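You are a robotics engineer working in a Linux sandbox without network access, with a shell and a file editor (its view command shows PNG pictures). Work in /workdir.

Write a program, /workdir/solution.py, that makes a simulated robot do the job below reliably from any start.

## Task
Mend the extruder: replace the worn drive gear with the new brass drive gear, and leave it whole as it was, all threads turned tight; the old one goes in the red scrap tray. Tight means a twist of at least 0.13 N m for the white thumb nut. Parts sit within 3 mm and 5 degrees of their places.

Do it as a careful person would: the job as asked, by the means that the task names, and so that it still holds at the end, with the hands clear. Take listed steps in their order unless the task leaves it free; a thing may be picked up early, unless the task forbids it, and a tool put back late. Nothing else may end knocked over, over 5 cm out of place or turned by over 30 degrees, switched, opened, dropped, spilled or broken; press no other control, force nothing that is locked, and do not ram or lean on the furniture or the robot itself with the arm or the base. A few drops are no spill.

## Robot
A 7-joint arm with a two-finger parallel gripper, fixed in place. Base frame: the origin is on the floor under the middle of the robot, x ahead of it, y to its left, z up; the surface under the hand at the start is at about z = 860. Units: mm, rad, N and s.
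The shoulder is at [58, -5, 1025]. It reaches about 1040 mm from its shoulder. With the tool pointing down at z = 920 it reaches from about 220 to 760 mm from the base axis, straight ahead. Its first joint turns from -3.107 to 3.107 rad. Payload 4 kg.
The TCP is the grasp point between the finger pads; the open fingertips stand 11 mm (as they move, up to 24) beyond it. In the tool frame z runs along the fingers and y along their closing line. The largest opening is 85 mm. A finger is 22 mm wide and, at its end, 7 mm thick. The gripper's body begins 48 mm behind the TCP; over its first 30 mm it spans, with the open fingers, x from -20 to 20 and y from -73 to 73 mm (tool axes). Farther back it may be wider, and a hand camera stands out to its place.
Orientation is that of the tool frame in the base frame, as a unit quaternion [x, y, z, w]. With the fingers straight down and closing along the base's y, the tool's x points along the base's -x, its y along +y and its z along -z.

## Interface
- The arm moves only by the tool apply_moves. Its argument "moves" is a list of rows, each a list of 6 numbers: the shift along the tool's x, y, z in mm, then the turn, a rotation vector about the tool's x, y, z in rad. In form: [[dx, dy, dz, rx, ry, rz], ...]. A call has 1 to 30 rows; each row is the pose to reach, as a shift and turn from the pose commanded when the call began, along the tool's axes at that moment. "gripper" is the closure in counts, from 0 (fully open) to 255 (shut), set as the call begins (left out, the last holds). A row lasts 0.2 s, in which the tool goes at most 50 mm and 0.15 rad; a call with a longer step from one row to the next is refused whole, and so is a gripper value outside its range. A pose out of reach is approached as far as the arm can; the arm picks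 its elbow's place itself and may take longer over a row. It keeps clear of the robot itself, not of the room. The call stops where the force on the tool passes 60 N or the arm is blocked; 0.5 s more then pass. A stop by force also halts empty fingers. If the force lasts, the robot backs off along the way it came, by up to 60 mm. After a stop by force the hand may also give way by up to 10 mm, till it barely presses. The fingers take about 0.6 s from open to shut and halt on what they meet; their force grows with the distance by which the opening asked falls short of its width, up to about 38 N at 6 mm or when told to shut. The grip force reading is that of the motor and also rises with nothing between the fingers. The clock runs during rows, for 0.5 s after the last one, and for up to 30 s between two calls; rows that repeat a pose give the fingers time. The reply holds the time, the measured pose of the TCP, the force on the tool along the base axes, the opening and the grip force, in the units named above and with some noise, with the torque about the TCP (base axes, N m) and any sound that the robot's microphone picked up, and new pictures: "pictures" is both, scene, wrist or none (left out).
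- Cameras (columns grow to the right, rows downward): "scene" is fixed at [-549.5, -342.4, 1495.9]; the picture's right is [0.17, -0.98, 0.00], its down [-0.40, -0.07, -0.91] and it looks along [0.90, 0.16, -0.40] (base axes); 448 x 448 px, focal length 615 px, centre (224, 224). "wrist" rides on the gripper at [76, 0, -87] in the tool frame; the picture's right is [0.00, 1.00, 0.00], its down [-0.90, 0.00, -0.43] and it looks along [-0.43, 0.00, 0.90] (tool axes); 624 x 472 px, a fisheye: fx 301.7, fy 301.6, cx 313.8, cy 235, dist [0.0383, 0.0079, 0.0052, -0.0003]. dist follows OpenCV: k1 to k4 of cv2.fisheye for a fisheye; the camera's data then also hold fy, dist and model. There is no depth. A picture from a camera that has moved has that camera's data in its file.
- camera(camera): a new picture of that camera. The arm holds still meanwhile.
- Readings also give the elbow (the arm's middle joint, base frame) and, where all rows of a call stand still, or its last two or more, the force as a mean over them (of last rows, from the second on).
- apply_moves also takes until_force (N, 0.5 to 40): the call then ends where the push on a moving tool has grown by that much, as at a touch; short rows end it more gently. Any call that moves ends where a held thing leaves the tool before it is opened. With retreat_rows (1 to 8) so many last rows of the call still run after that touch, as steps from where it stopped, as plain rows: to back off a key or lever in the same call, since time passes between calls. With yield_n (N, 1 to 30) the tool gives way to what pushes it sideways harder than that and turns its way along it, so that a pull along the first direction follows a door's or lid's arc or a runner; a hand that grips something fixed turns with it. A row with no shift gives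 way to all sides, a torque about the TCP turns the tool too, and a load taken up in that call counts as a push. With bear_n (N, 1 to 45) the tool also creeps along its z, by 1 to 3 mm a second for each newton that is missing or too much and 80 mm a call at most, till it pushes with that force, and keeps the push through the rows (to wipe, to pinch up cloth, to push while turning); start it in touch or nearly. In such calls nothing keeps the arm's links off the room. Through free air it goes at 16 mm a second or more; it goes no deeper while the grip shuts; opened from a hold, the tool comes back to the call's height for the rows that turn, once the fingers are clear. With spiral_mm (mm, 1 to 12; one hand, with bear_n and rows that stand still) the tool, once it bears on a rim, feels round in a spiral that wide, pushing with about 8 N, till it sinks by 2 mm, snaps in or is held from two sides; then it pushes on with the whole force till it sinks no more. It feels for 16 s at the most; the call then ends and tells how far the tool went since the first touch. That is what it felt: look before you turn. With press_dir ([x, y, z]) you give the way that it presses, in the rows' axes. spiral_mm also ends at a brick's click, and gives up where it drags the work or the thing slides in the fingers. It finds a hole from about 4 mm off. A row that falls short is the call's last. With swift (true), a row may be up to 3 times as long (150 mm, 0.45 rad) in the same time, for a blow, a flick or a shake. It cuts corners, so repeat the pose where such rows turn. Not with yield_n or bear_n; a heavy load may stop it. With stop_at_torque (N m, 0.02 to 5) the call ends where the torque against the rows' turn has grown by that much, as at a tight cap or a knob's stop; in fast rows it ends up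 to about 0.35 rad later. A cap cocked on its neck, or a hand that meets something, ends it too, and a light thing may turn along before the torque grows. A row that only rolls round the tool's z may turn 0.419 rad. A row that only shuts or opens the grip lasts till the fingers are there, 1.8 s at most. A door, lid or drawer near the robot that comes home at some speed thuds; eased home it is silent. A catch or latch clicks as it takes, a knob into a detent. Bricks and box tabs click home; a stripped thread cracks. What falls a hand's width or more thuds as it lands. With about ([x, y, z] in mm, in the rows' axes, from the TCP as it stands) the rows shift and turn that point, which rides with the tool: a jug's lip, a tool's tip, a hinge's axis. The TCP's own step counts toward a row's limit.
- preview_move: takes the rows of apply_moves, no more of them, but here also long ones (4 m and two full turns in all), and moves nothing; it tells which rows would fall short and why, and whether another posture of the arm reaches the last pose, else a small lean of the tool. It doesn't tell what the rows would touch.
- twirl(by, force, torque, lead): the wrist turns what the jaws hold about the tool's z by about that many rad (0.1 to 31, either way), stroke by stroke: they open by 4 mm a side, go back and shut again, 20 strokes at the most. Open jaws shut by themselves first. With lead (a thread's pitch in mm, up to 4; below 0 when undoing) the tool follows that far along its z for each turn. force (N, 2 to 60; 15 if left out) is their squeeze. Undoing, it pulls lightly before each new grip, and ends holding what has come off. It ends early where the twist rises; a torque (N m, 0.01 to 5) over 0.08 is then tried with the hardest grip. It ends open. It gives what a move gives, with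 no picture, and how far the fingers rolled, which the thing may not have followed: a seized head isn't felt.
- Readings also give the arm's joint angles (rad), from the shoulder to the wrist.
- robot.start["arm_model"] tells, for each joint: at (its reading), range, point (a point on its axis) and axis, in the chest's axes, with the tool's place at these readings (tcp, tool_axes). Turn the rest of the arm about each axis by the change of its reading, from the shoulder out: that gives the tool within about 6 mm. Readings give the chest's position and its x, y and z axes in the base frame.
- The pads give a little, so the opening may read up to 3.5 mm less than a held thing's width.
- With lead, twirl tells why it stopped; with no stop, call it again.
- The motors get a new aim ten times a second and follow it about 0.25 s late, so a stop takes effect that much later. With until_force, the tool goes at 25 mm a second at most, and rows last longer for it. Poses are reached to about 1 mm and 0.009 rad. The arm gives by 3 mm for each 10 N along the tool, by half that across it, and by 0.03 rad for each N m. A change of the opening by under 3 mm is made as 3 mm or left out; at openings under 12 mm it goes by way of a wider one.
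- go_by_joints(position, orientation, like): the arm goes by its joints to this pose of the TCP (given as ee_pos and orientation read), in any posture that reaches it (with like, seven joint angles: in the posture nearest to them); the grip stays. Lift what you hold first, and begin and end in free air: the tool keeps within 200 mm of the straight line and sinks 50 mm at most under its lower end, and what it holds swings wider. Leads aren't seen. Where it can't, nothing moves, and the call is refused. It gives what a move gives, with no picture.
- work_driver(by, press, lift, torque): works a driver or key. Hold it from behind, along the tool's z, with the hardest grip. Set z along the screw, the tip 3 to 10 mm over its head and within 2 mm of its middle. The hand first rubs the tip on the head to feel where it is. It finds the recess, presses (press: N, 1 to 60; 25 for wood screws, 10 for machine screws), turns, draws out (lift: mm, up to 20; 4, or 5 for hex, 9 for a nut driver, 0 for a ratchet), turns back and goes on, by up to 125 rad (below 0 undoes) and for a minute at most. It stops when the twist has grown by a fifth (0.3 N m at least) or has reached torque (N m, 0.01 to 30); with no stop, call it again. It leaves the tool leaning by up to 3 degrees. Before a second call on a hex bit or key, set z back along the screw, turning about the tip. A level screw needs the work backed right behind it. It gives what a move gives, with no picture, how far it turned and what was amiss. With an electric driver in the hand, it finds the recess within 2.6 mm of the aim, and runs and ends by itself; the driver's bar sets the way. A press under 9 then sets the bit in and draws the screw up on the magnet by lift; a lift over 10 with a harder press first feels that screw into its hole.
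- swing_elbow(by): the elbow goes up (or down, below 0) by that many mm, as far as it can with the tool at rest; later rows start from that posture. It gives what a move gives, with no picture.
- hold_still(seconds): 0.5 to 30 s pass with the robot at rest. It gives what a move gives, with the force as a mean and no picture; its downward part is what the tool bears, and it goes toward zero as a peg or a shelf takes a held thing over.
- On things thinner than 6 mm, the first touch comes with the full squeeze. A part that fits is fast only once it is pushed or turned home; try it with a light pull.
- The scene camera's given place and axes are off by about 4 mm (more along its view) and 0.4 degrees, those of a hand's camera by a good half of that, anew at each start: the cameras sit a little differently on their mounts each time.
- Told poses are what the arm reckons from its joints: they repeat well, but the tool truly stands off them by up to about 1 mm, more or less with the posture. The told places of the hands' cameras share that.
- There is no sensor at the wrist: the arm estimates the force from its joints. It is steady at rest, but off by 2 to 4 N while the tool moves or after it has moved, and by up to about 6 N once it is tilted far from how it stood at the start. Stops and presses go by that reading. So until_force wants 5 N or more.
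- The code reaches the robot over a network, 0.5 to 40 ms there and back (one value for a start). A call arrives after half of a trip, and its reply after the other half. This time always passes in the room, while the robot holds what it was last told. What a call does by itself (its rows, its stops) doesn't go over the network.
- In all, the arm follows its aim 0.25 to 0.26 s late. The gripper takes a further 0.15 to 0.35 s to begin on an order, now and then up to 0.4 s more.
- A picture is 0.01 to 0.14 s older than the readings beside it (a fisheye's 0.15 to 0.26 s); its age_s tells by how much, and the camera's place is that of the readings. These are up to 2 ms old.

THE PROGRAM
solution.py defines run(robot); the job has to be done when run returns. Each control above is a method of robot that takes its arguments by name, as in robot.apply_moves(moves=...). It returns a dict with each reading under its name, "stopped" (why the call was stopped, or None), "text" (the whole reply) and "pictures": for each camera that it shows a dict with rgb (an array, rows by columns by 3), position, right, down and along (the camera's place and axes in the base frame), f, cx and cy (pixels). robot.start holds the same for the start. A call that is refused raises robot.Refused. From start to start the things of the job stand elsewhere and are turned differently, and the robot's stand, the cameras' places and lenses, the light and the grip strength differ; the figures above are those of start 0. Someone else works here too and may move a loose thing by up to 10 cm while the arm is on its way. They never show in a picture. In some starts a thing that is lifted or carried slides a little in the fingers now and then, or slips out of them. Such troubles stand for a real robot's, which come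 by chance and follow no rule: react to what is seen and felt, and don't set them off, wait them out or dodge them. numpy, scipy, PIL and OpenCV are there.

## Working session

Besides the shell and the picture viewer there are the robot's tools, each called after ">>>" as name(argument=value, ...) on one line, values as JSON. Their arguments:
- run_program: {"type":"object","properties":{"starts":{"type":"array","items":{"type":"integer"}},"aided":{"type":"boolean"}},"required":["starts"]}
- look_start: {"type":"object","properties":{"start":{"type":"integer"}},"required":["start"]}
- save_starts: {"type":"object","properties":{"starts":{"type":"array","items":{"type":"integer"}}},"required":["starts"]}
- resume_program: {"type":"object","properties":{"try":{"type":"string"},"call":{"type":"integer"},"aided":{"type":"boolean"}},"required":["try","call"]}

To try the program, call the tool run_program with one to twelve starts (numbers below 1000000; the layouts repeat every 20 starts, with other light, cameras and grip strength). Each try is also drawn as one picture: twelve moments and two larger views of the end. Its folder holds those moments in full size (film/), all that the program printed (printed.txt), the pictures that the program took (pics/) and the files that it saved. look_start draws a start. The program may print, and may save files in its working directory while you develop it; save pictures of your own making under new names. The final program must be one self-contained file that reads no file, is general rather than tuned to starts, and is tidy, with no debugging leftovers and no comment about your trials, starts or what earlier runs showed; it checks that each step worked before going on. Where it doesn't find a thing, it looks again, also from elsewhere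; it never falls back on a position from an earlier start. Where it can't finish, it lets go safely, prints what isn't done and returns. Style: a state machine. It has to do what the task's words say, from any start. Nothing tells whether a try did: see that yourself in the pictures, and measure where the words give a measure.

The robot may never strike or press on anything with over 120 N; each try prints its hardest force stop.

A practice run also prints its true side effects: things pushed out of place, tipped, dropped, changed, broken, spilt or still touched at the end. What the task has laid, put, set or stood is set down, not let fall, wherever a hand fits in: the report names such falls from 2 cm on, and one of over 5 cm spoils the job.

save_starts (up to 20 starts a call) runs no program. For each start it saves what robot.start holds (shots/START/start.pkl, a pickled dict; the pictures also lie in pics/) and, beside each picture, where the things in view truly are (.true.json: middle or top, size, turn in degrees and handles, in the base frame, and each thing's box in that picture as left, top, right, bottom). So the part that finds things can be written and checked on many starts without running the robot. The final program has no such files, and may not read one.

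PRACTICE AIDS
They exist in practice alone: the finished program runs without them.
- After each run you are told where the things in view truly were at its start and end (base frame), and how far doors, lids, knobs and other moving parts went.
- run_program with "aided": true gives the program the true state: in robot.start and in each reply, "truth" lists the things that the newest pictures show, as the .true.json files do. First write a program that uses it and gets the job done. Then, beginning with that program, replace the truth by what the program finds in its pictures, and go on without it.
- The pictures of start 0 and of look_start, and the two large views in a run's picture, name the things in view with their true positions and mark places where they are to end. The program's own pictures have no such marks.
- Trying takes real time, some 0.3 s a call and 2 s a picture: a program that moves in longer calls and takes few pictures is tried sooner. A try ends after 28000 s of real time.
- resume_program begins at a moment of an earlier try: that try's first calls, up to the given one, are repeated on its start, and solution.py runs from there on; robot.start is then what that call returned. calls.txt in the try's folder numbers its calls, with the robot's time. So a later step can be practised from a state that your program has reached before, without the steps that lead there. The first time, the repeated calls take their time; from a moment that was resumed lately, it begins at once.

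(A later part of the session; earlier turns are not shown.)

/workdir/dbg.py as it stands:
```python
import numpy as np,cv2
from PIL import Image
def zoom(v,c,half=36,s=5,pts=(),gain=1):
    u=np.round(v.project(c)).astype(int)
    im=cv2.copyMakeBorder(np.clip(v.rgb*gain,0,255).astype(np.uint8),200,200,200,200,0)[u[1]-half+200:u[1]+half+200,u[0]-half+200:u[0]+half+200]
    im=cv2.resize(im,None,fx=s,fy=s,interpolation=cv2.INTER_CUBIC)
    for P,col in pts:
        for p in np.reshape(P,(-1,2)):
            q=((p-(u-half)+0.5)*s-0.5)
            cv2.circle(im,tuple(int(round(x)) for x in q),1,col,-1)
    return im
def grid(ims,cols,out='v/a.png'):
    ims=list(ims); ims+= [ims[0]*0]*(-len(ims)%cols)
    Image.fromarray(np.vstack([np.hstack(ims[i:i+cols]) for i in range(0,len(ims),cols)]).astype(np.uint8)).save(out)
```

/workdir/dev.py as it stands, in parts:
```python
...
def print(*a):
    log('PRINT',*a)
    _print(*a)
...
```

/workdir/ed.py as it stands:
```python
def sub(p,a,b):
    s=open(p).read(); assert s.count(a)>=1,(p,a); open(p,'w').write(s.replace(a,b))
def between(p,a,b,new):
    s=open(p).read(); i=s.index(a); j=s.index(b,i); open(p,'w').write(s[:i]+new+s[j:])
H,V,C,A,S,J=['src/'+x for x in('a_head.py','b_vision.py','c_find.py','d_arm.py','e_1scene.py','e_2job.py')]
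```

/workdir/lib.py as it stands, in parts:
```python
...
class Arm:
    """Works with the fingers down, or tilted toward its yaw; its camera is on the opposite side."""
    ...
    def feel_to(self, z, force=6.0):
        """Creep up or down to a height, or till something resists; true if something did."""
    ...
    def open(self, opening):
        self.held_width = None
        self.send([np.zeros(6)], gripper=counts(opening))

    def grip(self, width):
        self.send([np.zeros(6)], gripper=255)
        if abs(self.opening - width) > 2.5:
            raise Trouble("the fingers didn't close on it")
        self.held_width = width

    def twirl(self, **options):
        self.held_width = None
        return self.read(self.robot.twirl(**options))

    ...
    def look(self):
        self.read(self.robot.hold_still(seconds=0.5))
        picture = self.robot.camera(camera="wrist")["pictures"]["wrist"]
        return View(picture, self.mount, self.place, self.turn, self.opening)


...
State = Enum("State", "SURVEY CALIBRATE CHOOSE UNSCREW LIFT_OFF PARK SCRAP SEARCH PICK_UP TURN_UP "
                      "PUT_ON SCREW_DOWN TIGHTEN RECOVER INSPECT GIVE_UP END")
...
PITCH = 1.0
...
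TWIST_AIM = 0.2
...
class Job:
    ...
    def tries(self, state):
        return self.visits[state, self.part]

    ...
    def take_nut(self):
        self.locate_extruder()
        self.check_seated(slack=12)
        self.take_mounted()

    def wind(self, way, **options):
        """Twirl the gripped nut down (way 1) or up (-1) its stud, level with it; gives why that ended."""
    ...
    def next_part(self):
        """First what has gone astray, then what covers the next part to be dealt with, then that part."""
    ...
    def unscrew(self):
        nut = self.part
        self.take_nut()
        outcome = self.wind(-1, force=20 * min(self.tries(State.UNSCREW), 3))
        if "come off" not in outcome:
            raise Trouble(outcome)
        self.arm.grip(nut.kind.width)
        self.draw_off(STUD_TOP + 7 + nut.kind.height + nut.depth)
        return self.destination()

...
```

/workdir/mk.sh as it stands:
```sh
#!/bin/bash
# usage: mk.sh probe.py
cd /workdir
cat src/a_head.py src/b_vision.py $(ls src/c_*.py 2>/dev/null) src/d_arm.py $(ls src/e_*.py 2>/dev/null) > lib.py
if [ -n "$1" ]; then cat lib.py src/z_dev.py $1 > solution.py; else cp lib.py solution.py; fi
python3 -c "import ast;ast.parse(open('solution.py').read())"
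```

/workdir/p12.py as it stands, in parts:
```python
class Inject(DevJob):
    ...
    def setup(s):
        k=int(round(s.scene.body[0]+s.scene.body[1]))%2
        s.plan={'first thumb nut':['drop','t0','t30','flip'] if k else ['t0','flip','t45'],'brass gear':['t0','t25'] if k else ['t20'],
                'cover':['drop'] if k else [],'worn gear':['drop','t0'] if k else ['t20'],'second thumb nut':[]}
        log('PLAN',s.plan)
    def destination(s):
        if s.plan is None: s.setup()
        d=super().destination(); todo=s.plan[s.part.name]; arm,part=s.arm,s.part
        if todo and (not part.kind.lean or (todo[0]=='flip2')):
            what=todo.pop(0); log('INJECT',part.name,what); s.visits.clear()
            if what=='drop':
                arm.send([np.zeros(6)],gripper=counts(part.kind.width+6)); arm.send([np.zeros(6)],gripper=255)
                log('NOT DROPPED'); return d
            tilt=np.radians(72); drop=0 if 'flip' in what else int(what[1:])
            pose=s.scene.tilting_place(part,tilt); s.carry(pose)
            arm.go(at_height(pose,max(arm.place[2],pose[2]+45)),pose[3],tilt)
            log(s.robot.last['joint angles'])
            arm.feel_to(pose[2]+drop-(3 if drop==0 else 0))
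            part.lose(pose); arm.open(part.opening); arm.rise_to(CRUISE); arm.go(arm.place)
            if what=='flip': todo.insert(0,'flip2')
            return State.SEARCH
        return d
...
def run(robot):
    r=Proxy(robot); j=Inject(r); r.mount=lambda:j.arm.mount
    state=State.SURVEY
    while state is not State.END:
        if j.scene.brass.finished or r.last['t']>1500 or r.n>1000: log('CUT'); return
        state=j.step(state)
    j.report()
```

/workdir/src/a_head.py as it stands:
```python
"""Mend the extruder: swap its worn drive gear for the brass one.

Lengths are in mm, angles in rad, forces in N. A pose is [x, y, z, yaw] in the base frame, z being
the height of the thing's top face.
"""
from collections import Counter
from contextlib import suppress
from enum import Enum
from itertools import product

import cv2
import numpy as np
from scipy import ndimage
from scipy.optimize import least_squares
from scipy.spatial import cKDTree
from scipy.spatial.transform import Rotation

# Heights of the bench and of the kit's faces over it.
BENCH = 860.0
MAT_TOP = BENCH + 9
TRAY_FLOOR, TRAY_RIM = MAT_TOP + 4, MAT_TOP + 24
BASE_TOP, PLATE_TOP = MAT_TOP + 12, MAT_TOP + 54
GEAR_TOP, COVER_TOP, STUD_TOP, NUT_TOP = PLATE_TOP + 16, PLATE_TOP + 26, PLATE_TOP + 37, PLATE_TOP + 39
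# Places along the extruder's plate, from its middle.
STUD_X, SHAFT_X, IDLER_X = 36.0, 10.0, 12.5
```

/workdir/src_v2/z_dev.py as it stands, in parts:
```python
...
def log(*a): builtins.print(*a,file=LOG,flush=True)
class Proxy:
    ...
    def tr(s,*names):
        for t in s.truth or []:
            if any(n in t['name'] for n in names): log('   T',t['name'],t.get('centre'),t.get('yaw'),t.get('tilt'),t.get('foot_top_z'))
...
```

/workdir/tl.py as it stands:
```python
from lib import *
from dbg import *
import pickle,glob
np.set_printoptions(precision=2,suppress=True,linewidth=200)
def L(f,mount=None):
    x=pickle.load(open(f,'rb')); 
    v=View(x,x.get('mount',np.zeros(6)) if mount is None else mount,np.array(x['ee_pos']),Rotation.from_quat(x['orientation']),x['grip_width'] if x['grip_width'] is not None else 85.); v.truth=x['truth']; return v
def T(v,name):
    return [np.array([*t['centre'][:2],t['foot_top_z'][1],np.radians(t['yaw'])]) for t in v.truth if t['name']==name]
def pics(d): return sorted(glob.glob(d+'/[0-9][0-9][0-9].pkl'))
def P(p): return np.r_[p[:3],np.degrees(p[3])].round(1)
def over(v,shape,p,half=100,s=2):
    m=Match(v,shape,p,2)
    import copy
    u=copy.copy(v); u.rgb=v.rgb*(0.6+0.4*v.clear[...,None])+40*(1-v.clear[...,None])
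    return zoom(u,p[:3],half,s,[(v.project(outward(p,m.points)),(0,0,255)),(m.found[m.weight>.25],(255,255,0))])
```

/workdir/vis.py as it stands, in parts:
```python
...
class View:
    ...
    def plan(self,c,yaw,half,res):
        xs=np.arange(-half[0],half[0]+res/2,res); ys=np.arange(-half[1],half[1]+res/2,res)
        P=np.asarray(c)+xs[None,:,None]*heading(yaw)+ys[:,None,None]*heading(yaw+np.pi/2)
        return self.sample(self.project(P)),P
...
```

>>> run_program(starts=[44,45,46,48], aided=true)

```text
start 44: the program ran to its end; ended at 799 s after 239 calls; force stops 0; side effects: none; picture: runs/018_start44/film.png
truly, at the start (base frame, mm): extruder body middle [640.0, -252.0, 914.0], turned -143.0 degrees; brass drive gear middle [455.0, -373.0, 877.0], turned -137.0 degrees; idler bearing middle [634.0, -266.0, 931.0], turned -143.0 degrees; extruder cover middle [644.0, -258.0, 945.0], turned -143.0 degrees; white thumb nut middle [673.0, -237.0, 955.0], turned -143.0 degrees; white thumb nut middle [615.0, -280.0, 955.0], turned -143.0 degrees; worn drive gear middle [652.0, -252.0, 931.0], turned -143.0 degrees; red scrap tray top [403.0, -463.0, 873.0], turned -137.0 degrees; scrap tray middle [403.0, -463.0, 881.0], turned -137.0 degrees; extruder kit board middle [559.0, -315.0, 868.0], turned -137.0 degrees
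truly, at the end (base frame, mm): extruder body middle [639.0, -252.0, 914.0], turned -143.0 degrees; brass drive gear middle [652.0, -252.0, 931.0], turned -23.0 degrees; idler bearing middle [634.0, -266.0, 931.0], turned -143.0 degrees; extruder cover middle [526.0, -372.0, 873.0], turned -137.0 degrees; white thumb nut middle [706.0, -148.0, 875.0], turned -58.0 degrees; white thumb nut middle [550.0, -284.0, 875.0], turned -140.0 degrees; worn drive gear middle [404.0, -463.0, 881.0], turned -8.0 degrees; red scrap tray top [403.0, -463.0, 873.0], turned -137.0 degrees; extruder kit board middle [559.0, -315.0, 868.0], turned -137.0 degrees; extruder leaflet middle [691.0, -478.0, 980.0], turned -135.0 degrees; motor test stand flywheel middle [890.0, -310.0, 920.0], turned to -0.0 degrees (shut 0.0, open 360.0); potentiometer middle [846.0, -135.0, 873.0], turned -49.0 degrees; motor test stand middle [898.0, -318.0, 897.0], turned -135.0 degrees; test lead middle [932.0, -413.0, 880.0]; scrap tray middle [403.0, -463.0, 881.0], turned -137.0 degrees; test lead middle [953.0, -393.0, 880.0]
truly, parts that move: motor test stand flywheel turns from 0 (shut) to 360 (open) degrees: -0 at the start, -0 to -0 on the way, -0 at the end; cell tester test button slides from 0 (shut) to 2 (open) mm: -0 at the start, -0 to -0 on the way, -0 at the end

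start 45: the program ran to its end; ended at 778 s after 247 calls; force stops 0; side effects: none; picture: runs/018_start45/film.png
truly, at the start (base frame, mm): extruder body middle [650.0, -132.0, 914.0], turned -170.0 degrees; brass drive gear middle [502.0, -249.0, 877.0], turned -136.0 degrees; idler bearing middle [639.0, -142.0, 931.0], turned -170.0 degrees; extruder cover middle [652.0, -140.0, 945.0], turned -170.0 degrees; white thumb nut middle [687.0, -133.0, 955.0], turned -170.0 degrees; white thumb nut middle [616.0, -146.0, 955.0], turned -170.0 degrees; worn drive gear middle [662.0, -138.0, 931.0], turned -170.0 degrees; red scrap tray top [452.0, -341.0, 873.0], turned -136.0 degrees; extruder kit board middle [606.0, -190.0, 868.0], turned -136.0 degrees; scrap tray middle [452.0, -341.0, 881.0], turned -136.0 degrees
truly, at the end (base frame, mm): extruder body middle [650.0, -133.0, 914.0], turned -169.0 degrees; brass drive gear middle [661.0, -139.0, 931.0], turned -168.0 degrees; idler bearing middle [640.0, -143.0, 931.0], turned -169.0 degrees; extruder cover middle [589.0, -278.0, 873.0], turned -136.0 degrees; white thumb nut middle [728.0, -45.0, 875.0], turned 101.0 degrees; white thumb nut middle [589.0, -216.0, 875.0], turned -136.0 degrees; worn drive gear middle [453.0, -340.0, 881.0], turned -48.0 degrees; red scrap tray top [452.0, -340.0, 873.0], turned -136.0 degrees; extruder kit board middle [606.0, -190.0, 868.0], turned -136.0 degrees; extruder leaflet middle [761.0, -337.0, 980.0], turned -135.0 degrees; potentiometer middle [891.0, 7.0, 873.0], turned -2.0 degrees; scrap tray middle [452.0, -340.0, 881.0], turned -136.0 degrees; motor test stand middle [969.0, -176.0, 897.0], turned -135.0 degrees; amplifier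 board middle [594.0, -509.0, 865.0], turned -135.0 degrees
truly, parts that move: motor test stand flywheel turns from 0 (shut) to 360 (open) degrees: -0 at the start, -0 to -0 on the way, -0 at the end; cell tester test button slides from 0 (shut) to 2 (open) mm: -0 at the start, -0 to -0 on the way, -0 at the end; cell tester spring contact slides from 0 (shut) to 4 (open) mm: -0 at the start, -0 to -0 on the way, -0 at the end

start 46: the program ran to its end; ended at 1597 s after 212 calls; force stops 0; side effects: none; picture: runs/018_start46/film.png
truly, at the start (base frame, mm): extruder body middle [549.0, -147.0, 914.0], turned -137.0 degrees; brass drive gear middle [418.0, -207.0, 877.0], turned -135.0 degrees; idler bearing middle [545.0, -161.0, 931.0], turned -137.0 degrees; extruder cover middle [554.0, -152.0, 945.0], turned -137.0 degrees; white thumb nut middle [580.0, -127.0, 955.0], turned -137.0 degrees; white thumb nut middle [528.0, -177.0, 955.0], turned -137.0 degrees; worn drive gear middle [562.0, -145.0, 931.0], turned -137.0 degrees; red scrap tray top [369.0, -299.0, 873.0], turned -135.0 degrees; extruder kit board middle [521.0, -146.0, 868.0], turned -135.0 degrees
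truly, at the end (base frame, mm): extruder body middle [552.0, -146.0, 914.0], turned -131.0 degrees; brass drive gear middle [418.0, -208.0, 877.0], turned -134.0 degrees; idler bearing middle [550.0, -160.0, 931.0], turned -131.0 degrees; extruder cover middle [558.0, -151.0, 945.0], turned -131.0 degrees; white thumb nut middle [582.0, -124.0, 961.0], turned -3.0 degrees; white thumb nut middle [535.0, -179.0, 955.0], turned -130.0 degrees; worn drive gear middle [565.0, -144.0, 931.0], turned -131.0 degrees; red scrap tray top [370.0, -300.0, 873.0], turned -134.0 degrees; extruder kit board middle [520.0, -146.0, 868.0], turned -134.0 degrees; extruder leaflet middle [655.0, -301.0, 980.0], turned -135.0 degrees; motor test stand flywheel middle [854.0, -133.0, 920.0], turned to -0.0 degrees (shut 0.0, open 360.0); potentiometer middle [820.0, -24.0, 873.0], turned -17.0 degrees; scrap tray middle [370.0, -300.0, 881.0], turned -134.0 degrees; motor test stand middle [863.0, -141.0, 897.0], turned -135.0 degrees; test lead middle [896.0, -236.0, 880.0]; test lead middle [918.0, -216.0, 880.0]
truly, parts that move: motor test stand flywheel turns from 0 (shut) to 360 (open) degrees: -0 at the start, -0 to -0 on the way, -0 at the end; cell tester test button slides from 0 (shut) to 2 (open) mm: -0 at the start, -0 to -0 on the way, -0 at the end
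UNSCREW, first thumb nut: it slipped out of the fingers
UNSCREW, first thumb nut: it turns too hard, or the strokes slip, at about 0.36 N m
UNSCREW, first thumb nut: it turns too hard, or the strokes slip, at about 0.40 N m
UNSCREW, first thumb nut: it turns too hard, or the strokes slip, at about 0.39 N m
UNSCREW, first thumb nut: it turns too hard, or the strokes slip, at about 0.39 N m
UNSCREW, first thumb nut: it turns too hard, or the strokes slip, at about 0.38 N m
UNSCREW, first thumb nut: it turns too hard, or the strokes slip, at about 0.40 N m
UNSCREW, first thumb nut: it turns too hard, or the strokes slip, at about 0.39 N m

start 48: the program ran to its end; ended at 786 s after 244 calls; force stops 0; side effects: none; picture: runs/018_start48/film.png
truly, at the start (base frame, mm): extruder body middle [572.0, -124.0, 914.0], turned -133.0 degrees; brass drive gear middle [429.0, -191.0, 877.0], turned -136.0 degrees; idler bearing middle [569.0, -138.0, 931.0], turned -133.0 degrees; extruder cover middle [578.0, -129.0, 945.0], turned -133.0 degrees; white thumb nut middle [603.0, -103.0, 955.0], turned -133.0 degrees; white thumb nut middle [553.0, -155.0, 955.0], turned -133.0 degrees; worn drive gear middle [585.0, -122.0, 931.0], turned -133.0 degrees; red scrap tray top [378.0, -282.0, 873.0], turned -136.0 degrees; scrap tray middle [378.0, -282.0, 881.0], turned -136.0 degrees; terminal block middle [389.0, -552.0, 867.0], turned 25.0 degrees
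truly, at the end (base frame, mm): extruder body middle [572.0, -124.0, 914.0], turned -133.0 degrees; brass drive gear middle [585.0, -122.0, 931.0], turned -133.0 degrees; idler bearing middle [570.0, -138.0, 931.0], turned -133.0 degrees; extruder cover middle [469.0, -109.0, 873.0], turned -136.0 degrees; white thumb nut middle [615.0, -24.0, 875.0], turned -59.0 degrees; white thumb nut middle [652.0, -77.0, 875.0], turned -136.0 degrees; worn drive gear middle [377.0, -283.0, 881.0], turned 15.0 degrees; red scrap tray top [378.0, -282.0, 873.0], turned -136.0 degrees; extruder kit board middle [533.0, -133.0, 868.0], turned -136.0 degrees; extruder leaflet middle [691.0, -266.0, 980.0], turned -135.0 degrees; scrap tray middle [378.0, -282.0, 881.0], turned -136.0 degrees; motor test stand flywheel middle [890.0, -98.0, 920.0], turned to -0.0 degrees (shut 0.0, open 360.0); motor test stand middle [898.0, -106.0, 897.0], turned -135.0 degrees; amplifier board middle [523.0, -438.0, 865.0], turned -135.0 degrees; potentiometer middle [851.0, 68.0, 873.0], turned -62.0 degrees; iron lead middle [635.0, -507.0, 867.0]
truly, parts that move: motor test stand flywheel turns from 0 (shut) to 360 (open) degrees: -0 at the start, -0 to -0 on the way, -0 at the end; cell tester test button slides from 0 (shut) to 2 (open) mm: -0 at the start, -0 to -0 on the way, -0 at the end; soldering station heat dial turns from 0 (shut) to 140 (open) degrees: 0 at the start, 0 to 0 on the way, 0 at the end; cell tester spring contact slides from 0 (shut) to 4 (open) mm: -0 at the start, -0 to -0 on the way, -0 at the end
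UNSCREW, first thumb nut: it slipped out of the fingers
```

```bash
cd /workdir; cat > sm.py <<'EOF'
import sys,re
for d in sys.argv[1:]:
    print('==',d); prev=''
    for l in open(d+'/log.txt'):
        l=l.rstrip()
        if l.startswith('STATE'):
            m=re.match(r'STATE (\w+) (.*?) t ([\d.]+) call (\d+)',l)
            if m[1]!='CHOOSE': print(f'{m[1]}/{m[2][:3]}@{m[4]}',end=' ')
        elif l.startswith(('PRINT','INJECT','NOT','REFUSED','CUT')): print('\n  ',l[:110],end=' ')
        elif l.startswith('   close') and not l.endswith('lean 0.0'): print('['+l[9:].split('[')[-1]+']',end=' ')
        elif l.startswith('   height'): print('h%.1f'%float(l.split()[-1]),end=' ')
        elif l.startswith('   T') and int(l.split('[')[1].split(']')[1].split()[1])>3: print('T'+l.split('[')[1].replace(' ','').replace(']','] ',1)[:-1],l.split('[')[1].split(']')[1],end=' ')
    print()
EOF
python3 sm.py runs/018_start4{4,5,8}; grep -n "INJECT" -A45 runs/018_start46/log.txt | cut -c1-260 | head -60
```

```text
== runs/018_start44
SURVEY/@0 CALIBRATE/@13 UNSCREW/fir@31 h0.0 
   INJECT first thumb nut t0 SEARCH/fir@58 PICK_UP/fir@61 [ 705.4 -150.1  892.2  312.5] lean 90.0] T707.0,-152.0,881.0] 42.09  42.0 90  TURN_UP/fir@69 SEARCH/fir@76 UNSCREW/sec@80 h-0.2 PARK/sec@97 LIFT_OFF/cov@104 PARK/cov@114 LIFT_OFF/wor@123 
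   INJECT worn gear t20 SEARCH/wor@141 PICK_UP/wor@144 T498.0,-317.0,877.0] -8.018  -8.0 180  SEARCH/wor@152 PICK_UP/wor@158 T498.0,-317.0,877.0] -8.018  -8.0 180  SCRAP/wor@173 PICK_UP/bra@184 
   INJECT brass gear t20 SEARCH/bra@206 PICK_UP/bra@210 T481.0,-324.0,877.0] -11.018  -11.0 180  PUT_ON/bra@224 h0.1 
   CUT 
== runs/018_start45
SURVEY/@0 CALIBRATE/@13 UNSCREW/fir@31 h0.0 
   INJECT first thumb nut t0 SEARCH/fir@57 PICK_UP/fir@61 [725.7 -58.4 889.  328.9] lean 27.0] T727.0,-59.0,879.0] 123.03  123.0 39  [725.7 -58.4 889.  339.2] lean 27.0] T727.0,-59.0,879.0] 123.03  123.0 39  TURN_UP/fir@78 SEARCH/fir@88 UNSCREW/sec@91 h-0.2 PARK/sec@111 LIFT_OFF/cov@120 PARK/cov@131 LIFT_OFF/wor@140 
   INJECT worn gear t20 SEARCH/wor@158 PICK_UP/wor@161 T548.0,-197.0,877.0] -48.018  -48.0 180  SCRAP/wor@177 PICK_UP/bra@188 
   INJECT brass gear t20 SEARCH/bra@210 PICK_UP/bra@214 T515.0,-210.0,877.0] -141.018  -141.0 180  PUT_ON/bra@231 h0.4 
   CUT 
== runs/018_start48
SURVEY/@0 CALIBRATE/@13 UNSCREW/fir@31 h-0.3 
   INJECT first thumb nut t0 
   PRINT UNSCREW, first thumb nut: it slipped out of the fingers RECOVER/fir@57 SEARCH/fir@60 PICK_UP/fir@63 [615.5 -25.2 892.2 314.7] lean 90.0] T617.0,-26.0,881.0] 44.09  44.0 90  TURN_UP/fir@73 SEARCH/fir@82 SEARCH/bra@85 UNSCREW/sec@88 h-0.4 PARK/sec@105 LIFT_OFF/cov@114 PARK/cov@123 LIFT_OFF/wor@130 
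   INJECT worn gear t20 SEARCH/wor@148 PICK_UP/wor@151 T651.0,37.0,877.0] -45.018  -45.0 180  SCRAP/wor@168 PICK_UP/bra@183 
   INJECT brass gear t20 SEARCH/bra@211 PICK_UP/bra@214 T650.0,39.0,877.0] -51.018  -51.0 180  PUT_ON/bra@228 h1.5 
   CUT 
64:INJECT first thumb nut drop
65-#49 mv {gripper:167,n:1,end:[0.0,0.0,0.0,0.0,0.0,0.0]} | t 267.4 p [581.0, -127.2, 995.0] ypr [-7.1  0.2  0.1] F [-0.38, -0.5, -0.22] Tz 0.05 w 30.0 0.1 q37 -0.677 2.969 
66-#50 mv {gripper:255,n:1,end:[0.0,0.0,0.0,0.0,0.0,0.0]} | t 268.8 p [581.1, -127.2, 995.0] ypr [-7.1  0.2  0.1] F [-0.2, -0.74, -0.3] Tz 0.02 w 0.0 29.0 q37 -0.677 2.969 
67-PRINT UNSCREW, first thumb nut: it slipped out of the fingers
68-STATE RECOVER first thumb nut t 268.8 call 50 grasp [  0.3  -0.  -14.4  -0.1] pose None body [ 553.5 -152.3  923.   223.3]
69-#51 mv {gripper:146,n:1,end:[0.0,0.0,0.0,0.0,0.0,0.0]} | t 269.9 p [581.1, -127.2, 995.0] ypr [-7.1  0.2  0.1] F [-0.21, -0.76, -0.31] Tz 0.04 w 35.9 0.0 q37 -0.677 2.969 
70-#52 mv {n:1,end:[0.03,0.01,-7.0,0.0,0.0,0.0]} | t 270.6 p [580.7, -127.3, 1002.8] ypr [-7.1  0.2  0.1] F [-0.3, 0.8, 0.8] Tz -0.08 w 35.9 0.0 q37 -0.679 2.974 
71-#53 mv {n:1,end:[0.0,0.0,0.0,0.0,-0.0,-0.0]} | t 271.3 p [580.9, -127.4, 1002.7] ypr [-7.1  0.2  0.1] F [-0.3, 0.7, 0.9] Tz -0.11 w 35.9 0.0 q37 -0.679 2.974 
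72-STATE CHOOSE first thumb nut t 271.3 call 53 grasp [  0.3  -0.  -14.4  -0.1] pose None body [ 553.5 -152.3  923.   223.3]
73-STATE SEARCH first thumb nut t 271.3 call 53 grasp [  0.3  -0.  -14.4  -0.1] pose None body [ 553.5 -152.3  923.   223.3]
74-#54 mv {gripper:146,n:18,end:[1.19,-0.31,0.7,-0.0,-0.0,2.26]} | t 275.4 p [580.2, -127.1, 1001.8] ypr [-136.6    0.     0. ] F [-0.9, -0.2, 0.7] Tz -0.07 w 35.9 0.0 q37 -0.15 0.937 
75-#55 mv {n:1,end:[-0.69,-0.02,5.8,0.0,0.0,0.0]} | t 276.1 p [579.3, -128.4, 996.5] ypr [-136.5   -0.     0.1] F [-0.4, 0.1, 0.0] Tz -0.04 w 35.9 0.0 q37 -0.15 0.941 
76-#56 hold  | t 277.1 p [579.3, -128.3, 996.4] ypr [-136.5   -0.1   -0. ] F [-0.3, 0.12, 0.0] Tz -0.05 w 35.9 0.1 q37 -0.15 0.941 
77-#57 picture
78-   fit seen_mounted [ 553.5 -152.3  923.   223.3] -> [ 555.  -152.6  923.   223.6] 0.83
79-   bfit seen_mounted lean0 [ 581.1 -127.7  962.   223.6] -> [ 581.1 -127.7  968.   223.6] 0.92
80-   bfit best lean0 [ 581.1 -127.7  968.   223.6] -> [ 581.2 -127.8  968.   223.6] 0.89
81-   height first thumb nut 6.024461807345801
82-STATE CHOOSE first thumb nut t 277.1 call 57 grasp [  0.3  -0.  -14.4  -0.1] pose None body [ 555.  -152.6  923.   223.6]
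83-STATE SEARCH brass gear t 277.1 call 57 grasp [  0.3  -0.  -14.4  -0.1] pose None body [ 555.  -152.6  923.   223.6]
84-#58 mv {n:1,end:[-0.01,-0.0,-5.6,0.0,0.0,0.0]} | t 277.9 p [579.3, -128.3, 1001.6] ypr [-136.5    0.     0. ] F [-1.7, 0.0, -0.2] Tz -0.13 w 35.9 0.1 q37 -0.152 0.942 
85-#59 mv {gripper:45,n:6,end:[-196.15,-54.16,-0.4,0.0,0.0,-0.03]} | t 279.6 p [398.5, -223.1, 1001.2] ypr [-134.8    0.3    0.4] F [-0.6, -0.4, 0.3] Tz -0.13 w 69.8 0.1 q37 -0.12 1.342 
86-#60 hold  | t 280.6 p [399.4, -223.6, 1001.2] ypr [-134.8    0.1    0.3] F [-0.19, -0.06, 0.2] Tz -0.08 w 69.8 0.0 q37 -0.12 1.339 
87-#61 picture
88-   bfit best lean0 [ 416.3 -207.7  885.     0. ] -> [ 417.4 -206.6  885.     0. ] 1.0
89-STATE CHOOSE brass gear t 280.6 call 61 grasp [  0.3  -0.  -14.4  -0.1] pose [ 417.4 -206.6  885.   180. ] body [ 555.  -152.6  923.   223.6]
90-STATE UNSCREW first thumb nut t 280.6 call 61 grasp [  0.3  -0.  -14.4  -0.1] pose None body [ 555.  -152.6  923.   223.6]
91-#62 mv {gripper:117,n:5,end:[140.11,59.77,-0.19,0.01,-0.0,0.03]} | t 282.4 p [540.8, -166.2, 1001.5] ypr [-136.6   -0.    -0.3] F [-1.5, 1.4, 0.9] Tz -0.03 w 46.0 0.1 q37 -0.143 1.038 
92-#63 hold  | t 283.4 p [540.8, -166.5, 1002.1] ypr [-136.6    0.1   -0.2] F [-1.18, 0.72, 1.4] Tz -0.05 w 46.0 0.1 q37 -0.143 1.038 
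93-#64 picture
94-   fit locate_extruder [ 555.  -152.6  923.   223.6] -> [ 555.  -152.4  923.   223.5] 0.83
95-#65 mv {gripper:146,n:2,end:[55.99,-0.55,0.18,-0.0,-0.0,-0.0]} | t 284.4 p [581.3, -127.7, 1001.8] ypr [-136.5   -0.3    0.1] F [-1.4, -0.9, 0.0] Tz 0.08 w 35.9 0.1 q37 -0.143 0.939 
96-#66 mv {n:1,end:[-0.06,-0.24,5.8,0.0,0.01,0.0]} | t 285.1 p [580.1, -127.7, 995.5] ypr [-136.5   -0.1   -0. ] F [-1.9, -0.4, 0.8] Tz 0.17 w 35.9 0.1 q37 -0.145 0.939 
97-#67 hold  | t 286.1 p [580.1, -127.7, 996.0] ypr [-136.5   -0.     0.1] F [-1.48, -0.13, 0.94] Tz 0.17 w 35.9 0.1 q37 -0.145 0.941 
98-#68 picture
99-   fit seen_mounted [ 555.  -152.4  923.   223.5] -> [ 554.8 -152.3  923.   223.6] 0.82
100-   bfit seen_mounted lean0 [ 580.9 -127.4  962.   223.6] -> [ 580.9 -127.4  967.8  223.6] 0.89
101-   bfit best lean0 [ 580.9 -127.4  967.8  223.6] -> [ 581.  -127.5  967.8  223.6] 0.88
102-   height first thumb nut 5.814305499974125
103-#69 mv {n:1,end:[0.77,0.37,0.19,0.0,0.0,-0.0]} | t 286.9 p [581.4, -127.8, 995.9] ypr [-136.5    0.2   -0.3] F [-1.4, 0.5, 0.5] Tz 0.1 w 35.9 0.0 q37 -0.147 0.946 
104-#70 mv {n:1,end:[-0.06,-0.36,0.05,-0.0,-0.0,-0.0]} | t 287.7 p [581.2, -126.5, 995.8] ypr [-136.5   -0.1   -0. ] F [-2.0, 0.3, 0.6] Tz 0.05 w 35.9 0.0 q37 -0.145 0.939 
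105-#71 mv {n:1,end:[-0.51,0.29,-0.01,-0.0,0.0,-0.0]} | t 288.4 p [581.4, -127.3, 996.0] ypr [-136.5   -0.     0.1] F [-1.5, -0.3, 0.8] Tz 0.09 w 35.9 0.2 q37 -0.145 0.939 
106-#72 mv {n:1,end:[-0.27,-0.14,0.11,0.0,0.0,-0.0]} | t 289.1 p [581.4, -127.2, 995.8] ypr [-136.5   -0.     0.1] F [-1.4, -0.4, 0.8] Tz 0.09 w 35.9 0.1 q37 -0.145 0.939 
107-#73 mv {until_force:6.0,n:8,end:[0.01,-0.03,13.49,0.0,0.0,0.0]} | t 291.2 p [580.3, -127.2, 981.6] ypr [-136.5   -0.1   -0. ] F [-1.2, 0.0, 1.5] Tz 0.01 w 35.9 0.0 q37 -0.143 0.937 
108-#74 mv {gripper:255,n:1,end:[0.0,0.0,0.0,0.0,0.0,0.0]} | t 292.3 p [581.0, -127.7, 981.6] ypr [-136.    -0.     0.1] F [0.48, -0.57, 0.52] Tz 0.01 w 22.6 36.0 q37 -0.147 0.946 
109-#75 twirl {by:-31,lead:-1.0,force:20} | t 335.5 p [580.7, -127.8, 981.6] ypr [-152.9   -0.2    0.3] F [-0.13, -1.14, 0.75] Tz -0.04 w 34.7 0.1 q37 -0.075 0.679 fingers rolled: -2.496 ; strokes: 6 ; stopped: it turns too hard, or the strokes slip, at about 
```

```bash
cd /workdir && grep -E "twirl|height|^#.*gripper:255" runs/018_start46/log.txt | cut -c1-330 | sed -E 's/q37 \S+ \S+//' | head -30; python3 - <<'EOF'
from tl import *
for f in pics('runs/018_start46')[10:]:
    v=L(f); print(f[-7:],[(t['centre'],t['yaw'],t['tilt'],t['foot_top_z']) for t in v.truth if 'nut' in t['name']][:1],[(t['yaw']) for t in v.truth if 'body' in t['name']])
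EOF
```

```text
   height first thumb nut -0.10492679310118547
#41 mv {gripper:255,n:1,end:[0.0,0.0,0.0,0.0,0.0,0.0]} | t 56.4 p [580.3, -127.8, 976.4] ypr [-136.6    0.1    0. ] F [-0.47, -0.1, 0.65] Tz 0.02 w 22.6 34.9  
#42 twirl {by:-31,lead:-1.0,force:20} | t 129.7 p [580.7, -128.5, 979.1] ypr [-6.9 -0.3  0.2] F [-1.01, -0.21, 1.05] Tz -0.07 w 34.7 0.0  fingers rolled: -14.835 ; strokes: 6
#44 twirl {by:-31,lead:-1.0,force:20} | t 198.2 p [581.0, -128.1, 981.2] ypr [-7.3  0.   0.1] F [-0.64, -0.23, 0.4] Tz 0.02 w 34.7 0.0  fingers rolled: -12.566 ; strokes: 5
#46 twirl {by:-31,lead:-1.0,force:20} | t 264.4 p [580.7, -127.5, 988.1] ypr [-7.1  0.2  0.1] F [-0.6, 0.0, -0.9] Tz -0.17 w 22.6 35.9  fingers rolled: -12.566 ; strokes: 5 ; stopped: it has come off its thread and is still held
#47 mv {gripper:255,n:1,end:[0.0,0.0,0.0,0.0,0.0,0.0]} | t 265.1 p [580.7, -127.5, 987.9] ypr [-7.1  0.2  0.1] F [-0.7, 0.02, -0.83] Tz -0.17 w 22.6 35.7  
#50 mv {gripper:255,n:1,end:[0.0,0.0,0.0,0.0,0.0,0.0]} | t 268.8 p [581.1, -127.2, 995.0] ypr [-7.1  0.2  0.1] F [-0.2, -0.74, -0.3] Tz 0.02 w 0.0 29.0  
   height first thumb nut 6.024461807345801
   height first thumb nut 5.814305499974125
#74 mv {gripper:255,n:1,end:[0.0,0.0,0.0,0.0,0.0,0.0]} | t 292.3 p [581.0, -127.7, 981.6] ypr [-136.    -0.     0.1] F [0.48, -0.57, 0.52] Tz 0.01 w 22.6 36.0  
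#75 twirl {by:-31,lead:-1.0,force:20} | t 335.5 p [580.7, -127.8, 981.6] ypr [-152.9   -0.2    0.3] F [-0.13, -1.14, 0.75] Tz -0.04 w 34.7 0.1  fingers rolled: -2.496 ; strokes: 6 ; stopped: it turns too hard, or the strokes slip, at about 0.36 N m
   height first thumb nut 5.880077539526951
#92 mv {gripper:255,n:1,end:[0.0,0.0,0.0,0.0,0.0,0.0]} | t 350.5 p [581.6, -127.6, 981.9] ypr [-136.4   -0.3    0. ] F [-0.5, -1.01, 1.25] Tz 0.14 w 22.6 36.0  
#93 twirl {by:-31,lead:-1.0,force:40} | t 388.5 p [581.8, -127.5, 981.9] ypr [172.7  -0.1   0.4] F [-1.68, -1.4, 0.95] Tz 0.03 w 34.7 0.1  fingers rolled: -2.95 ; strokes: 5 ; stopped: it turns too hard, or the strokes slip, at about 0.40 N m
   height first thumb nut 5.817284239966625
#111 mv {gripper:255,n:1,end:[0.0,0.0,0.0,0.0,0.0,0.0]} | t 404.6 p [581.1, -127.8, 982.2] ypr [-136.1   -0.1   -0. ] F [-0.44, -0.79, 1.49] Tz 0.07 w 22.2 35.8  
#112 twirl {by:-31,lead:-1.0,force:60} | t 473.1 p [582.5, -127.8, 983.8] ypr [-7.5 -0.7  0.5] F [-1.94, -0.43, -0.09] Tz 0.03 w 34.7 0.2  fingers rolled: -11.711 ; strokes: 6
#114 twirl {by:-31,lead:-1.0,force:60} | t 537.0 p [582.6, -127.7, 983.7] ypr [-8.6  0.   0.5] F [-2.31, 0.48, 0.79] Tz 0.06 w 34.7 0.1  fingers rolled: -9.442 ; strokes: 5
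#116 twirl {by:-31,lead:-1.0,force:60} | t 600.4 p [582.0, -127.7, 984.0] ypr [-9.4  0.   0.2] F [-1.75, -0.53, 0.15] Tz 0.11 w 34.7 0.1  fingers rolled: -9.442 ; strokes: 5
#118 twirl {by:-31,lead:-1.0,force:60} | t 663.9 p [581.1, -127.4, 983.4] ypr [ 0.2 -0.2  0.9] F [-0.55, 0.81, 1.31] Tz -0.08 w 34.7 0.0  fingers rolled: -9.617 ; strokes: 5
#120 twirl {by:-31,lead:-1.0,force:60} | t 714.3 p [581.9, -127.0, 982.9] ypr [-141.    -0.4    0.5] F [-1.18, -0.39, 1.3] Tz 0.2 w 34.7 0.1  fingers rolled: -3.368 ; strokes: 5 ; stopped: it turns too hard, or the strokes slip, at about 0.39 N m
   height first thumb nut 5.815576250426034
#136 mv {gripper:255,n:1,end:[0.0,0.0,0.0,0.0,0.0,0.0]} | t 729.7 p [582.0, -127.4, 982.3] ypr [-135.2   -0.     0.1] F [-0.53, -1.01, 1.37] Tz 0.23 w 22.2 35.7  
#137 twirl {by:-31,lead:-1.0,force:60} | t 797.5 p [581.9, -127.4, 983.8] ypr [-6.1 -0.4  0.6] F [-1.51, 0.73, 0.97] Tz 0.05 w 34.7 0.0  fingers rolled: -11.711 ; strokes: 6
#139 twirl {by:-31,lead:-1.0,force:60} | t 860.6 p [581.6, -127.2, 983.8] ypr [-7.2 -0.5  0.5] F [-0.37, 0.18, 1.51] Tz -0.12 w 34.7 0.1  fingers rolled: -9.442 ; strokes: 5
#141 twirl {by:-31,lead:-1.0,force:60} | t 923.8 p [581.5, -126.8, 983.5] ypr [-8.7 -0.6  0.7] F [-1.53, -0.38, 2.04] Tz -0.03 w 34.7 0.0  fingers rolled: -9.442 ; strokes: 5
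#143 twirl {by:-31,lead:-1.0,force:60} | t 986.8 p [582.0, -126.6, 983.2] ypr [ 0.6 -0.1  0.5] F [-1.59, 0.46, 0.52] Tz -0.01 w 34.7 0.1  fingers rolled: -9.617 ; strokes: 5
#145 twirl {by:-31,lead:-1.0,force:60} | t 1035.4 p [581.4, -125.6, 983.4] ypr [-140.5   -0.5   -0.2] F [-0.2, -0.2, 1.26] Tz -0.03 w 34.7 0.0  fingers rolled: -3.368 ; strokes: 5 ; stopped: it turns too hard, or the strokes slip, at about 0.39 N m
   height first thumb nut 5.904784742085894
#164 mv {gripper:255,n:1,end:[0.0,0.0,0.0,0.0,0.0,0.0]} | t 1053.6 p [580.7, -125.8, 982.0] ypr [-133.3    0.     0.3] F [0.37, -0.94, 2.29] Tz 0.14 w 22.6 36.0  
033.pkl [([580.0, -127.0, 955.0], -137.0, 0, [949.0, 962.0])] [-137.0]
037.pkl [([580.0, -127.0, 955.0], -137.0, 0, [949.0, 962.0])] [-137.0]
057.pkl [([582.0, -127.0, 961.0], -9.0, 0, [955.0, 968.0])] [-136.0]
061.pkl [([582.0, -127.0, 961.0], -9.0, 0, [955.0, 968.0])] [-136.0]
064.pkl [([582.0, -127.0, 961.0], -9.0, 0, [955.0, 968.0])] [-136.0]
068.pkl [([582.0, -127.0, 961.0], -9.0, 0, [955.0, 968.0])] [-136.0]
081.pkl [([582.0, -127.0, 961.0], -9.0, 0, [955.0, 968.0])] [-136.0]
084.pkl [([582.0, -127.0, 961.0], -9.0, 0, [955.0, 968.0])] [-136.0]
088.pkl [([582.0, -127.0, 961.0], -9.0, 0, [955.0, 968.0])] [-136.0]
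099.pkl [([582.0, -127.0, 961.0], -10.0, 0, [955.0, 968.0])] [-136.0]
102.pkl [([582.0, -127.0, 961.0], -10.0, 0, [955.0, 968.0])] [-136.0]
106.pkl [([582.0, -127.0, 961.0], -10.0, 0, [955.0, 968.0])] [-136.0]
126.pkl [([582.0, -127.0, 961.0], -10.0, 0, [955.0, 968.0])] [-135.0]
129.pkl [([582.0, -127.0, 961.0], -10.0, 0, [955.0, 968.0])] [-135.0]
133.pkl [([582.0, -127.0, 961.0], -10.0, 0, [955.0, 968.0])] [-135.0]
151.pkl [([581.0, -125.0, 961.0], -7.0, 0, [955.0, 968.0])] [-133.0]
154.pkl [([581.0, -125.0, 961.0], -7.0, 0, [955.0, 968.0])] [-133.0]
158.pkl [([581.0, -125.0, 961.0], -7.0, 0, [955.0, 968.0])] [-133.0]
179.pkl [([581.0, -124.0, 961.0], -6.0, 0, [955.0, 968.0])] [-131.0]
182.pkl [([581.0, -124.0, 961.0], -6.0, 0, [955.0, 968.0])] [-131.0]
186.pkl [([581.0, -124.0, 961.0], -6.0, 0, [955.0, 968.0])] [-131.0]
199.pkl [([582.0, -124.0, 961.0], -3.0, 0, [955.0, 968.0])] [-131.0]
202.pkl [([582.0, -124.0, 961.0], -3.0, 0, [955.0, 968.0])] [-131.0]
206.pkl [([582.0, -124.0, 961.0], -3.0, 0, [955.0, 968.0])] [-131.0]
```

```bash
cd /workdir && cat > p13.py <<'EOF'

def run(robot):
    r=Proxy(robot); arm=Arm(r)
    def st():
        arm.look(); r.tr('nut','body')
    z=arm.place[2]
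    rep=arm.twirl(by=6.3,force=20,torque=0.2,lead=1.0); print(rep['text'][-200:]); st()
    rep=arm.twirl(by=-31,force=20,lead=-1.0); print(rep['text'][-200:]); st()
    if 'come off' in (rep['stopped'] or ''):
        arm.grip(23); print(arm.feel_to(995,force=8.)); st()
EOF
./mk.sh "dev.py p13.py"
```

```text
(no output)
```

>>> resume_program(try="runs/018_start46", call=74, aided=true)

```text
start 46: the program ran to its end; ended at 348 s after 10 calls; force stops 0; side effects: ext nut0 is still touched; picture: runs/019_start46/film.png
truly, at the start (base frame, mm): extruder body middle [549.0, -147.0, 914.0], turned -137.0 degrees; brass drive gear middle [418.0, -207.0, 877.0], turned -135.0 degrees; idler bearing middle [545.0, -161.0, 931.0], turned -137.0 degrees; extruder cover middle [554.0, -152.0, 945.0], turned -137.0 degrees; white thumb nut middle [580.0, -127.0, 955.0], turned -137.0 degrees; white thumb nut middle [528.0, -177.0, 955.0], turned -137.0 degrees; worn drive gear middle [562.0, -145.0, 931.0], turned -137.0 degrees; red scrap tray top [369.0, -299.0, 873.0], turned -135.0 degrees; extruder kit board middle [521.0, -146.0, 868.0], turned -135.0 degrees
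truly, at the end (base frame, mm): extruder body middle [550.0, -147.0, 914.0], turned -136.0 degrees; brass drive gear middle [418.0, -207.0, 877.0], turned -135.0 degrees; idler bearing middle [546.0, -161.0, 931.0], turned -136.0 degrees; extruder cover middle [556.0, -152.0, 945.0], turned -136.0 degrees; white thumb nut middle [581.0, -128.0, 974.0], turned 117.0 degrees; white thumb nut middle [530.0, -177.0, 955.0], turned -136.0 degrees; worn drive gear middle [563.0, -145.0, 931.0], turned -136.0 degrees; red scrap tray top [369.0, -299.0, 873.0], turned -135.0 degrees; extruder kit board middle [520.0, -146.0, 868.0], turned -135.0 degrees; extruder leaflet middle [655.0, -301.0, 980.0], turned -135.0 degrees; motor test stand flywheel middle [854.0, -133.0, 920.0], turned to -0.0 degrees (shut 0.0, open 360.0); potentiometer middle [820.0, -24.0, 873.0], turned -17.0 degrees; scrap tray middle [369.0, -299.0, 881.0], turned -135.0 degrees; motor test stand middle [863.0, -141.0, 897.0], turned -135.0 degrees; amplifier board middle [488.0, -474.0, 865.0], turned -135.0 degrees; iron lead middle [600.0, -543.0, 867.0]
truly, parts that move: motor test stand flywheel turns from 0 (shut) to 360 (open) degrees: -0 at the start, -0 to -0 on the way, -0 at the end
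623, 0.585, 1.276, -0.34, 1.333, -1.89]
elbow: [308.2, 12.1, 1364.1]
chest position: [0.0, 0.0, 1024.6]
chest axes: [[1.0, 0.0, 0.0], [0.0, 1.0, 0.0], [0.0, 0.0, 1.0]]
fingers rolled: 6.301
strokes: 3
54.0, 1355.1]
chest position: [0.0, 0.0, 1024.6]
chest axes: [[1.0, 0.0, 0.0], [0.0, 1.0, 0.0], [0.0, 0.0, 1.0]]
fingers rolled: -8.552
strokes: 3
stopped: it has come off its thread and is still held
False
```

```bash
cd /workdir && python3 - <<'EOF'
from ed import *
sub(J,'''        self.take_nut()
        outcome = self.wind(-1, force=20 * min(self.tries(State.UNSCREW), 3))
''','''        self.take_nut()
        if nut.raised > 4:
            # A nut that merely sits on its stud binds unless its thread is started first.
            self.arm.twirl(by=2 * np.pi, force=20, torque=TWIST_AIM, lead=PITCH)
        outcome = self.wind(-1, force=20 if self.tries(State.UNSCREW) == 1 else 35)
''')
between('p12.py','        s.plan={','        log(','''        s.plan={'first thumb nut':['flip','t45','flip'] if k else ['drop','flip','t45'],'brass gear':['t0','t0'],
                'cover':['drop'],'worn gear':['drop','t0'],'second thumb nut':[]}
''')
sub('p12.py','    def destination(s):','''    def next_part(s):
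        n=s.scene.nuts[0]
        if s.plan and s.plan[n.name] and not n.mounted: return n
        return super().next_part()
    def destination(s):''')
sub('p12.py',"r.last['t']>1500 or r.n>1000","r.last['t']>1400 or r.n>700")
EOF
./mk.sh "dev.py p12.py"
```

```text
(no output)
```

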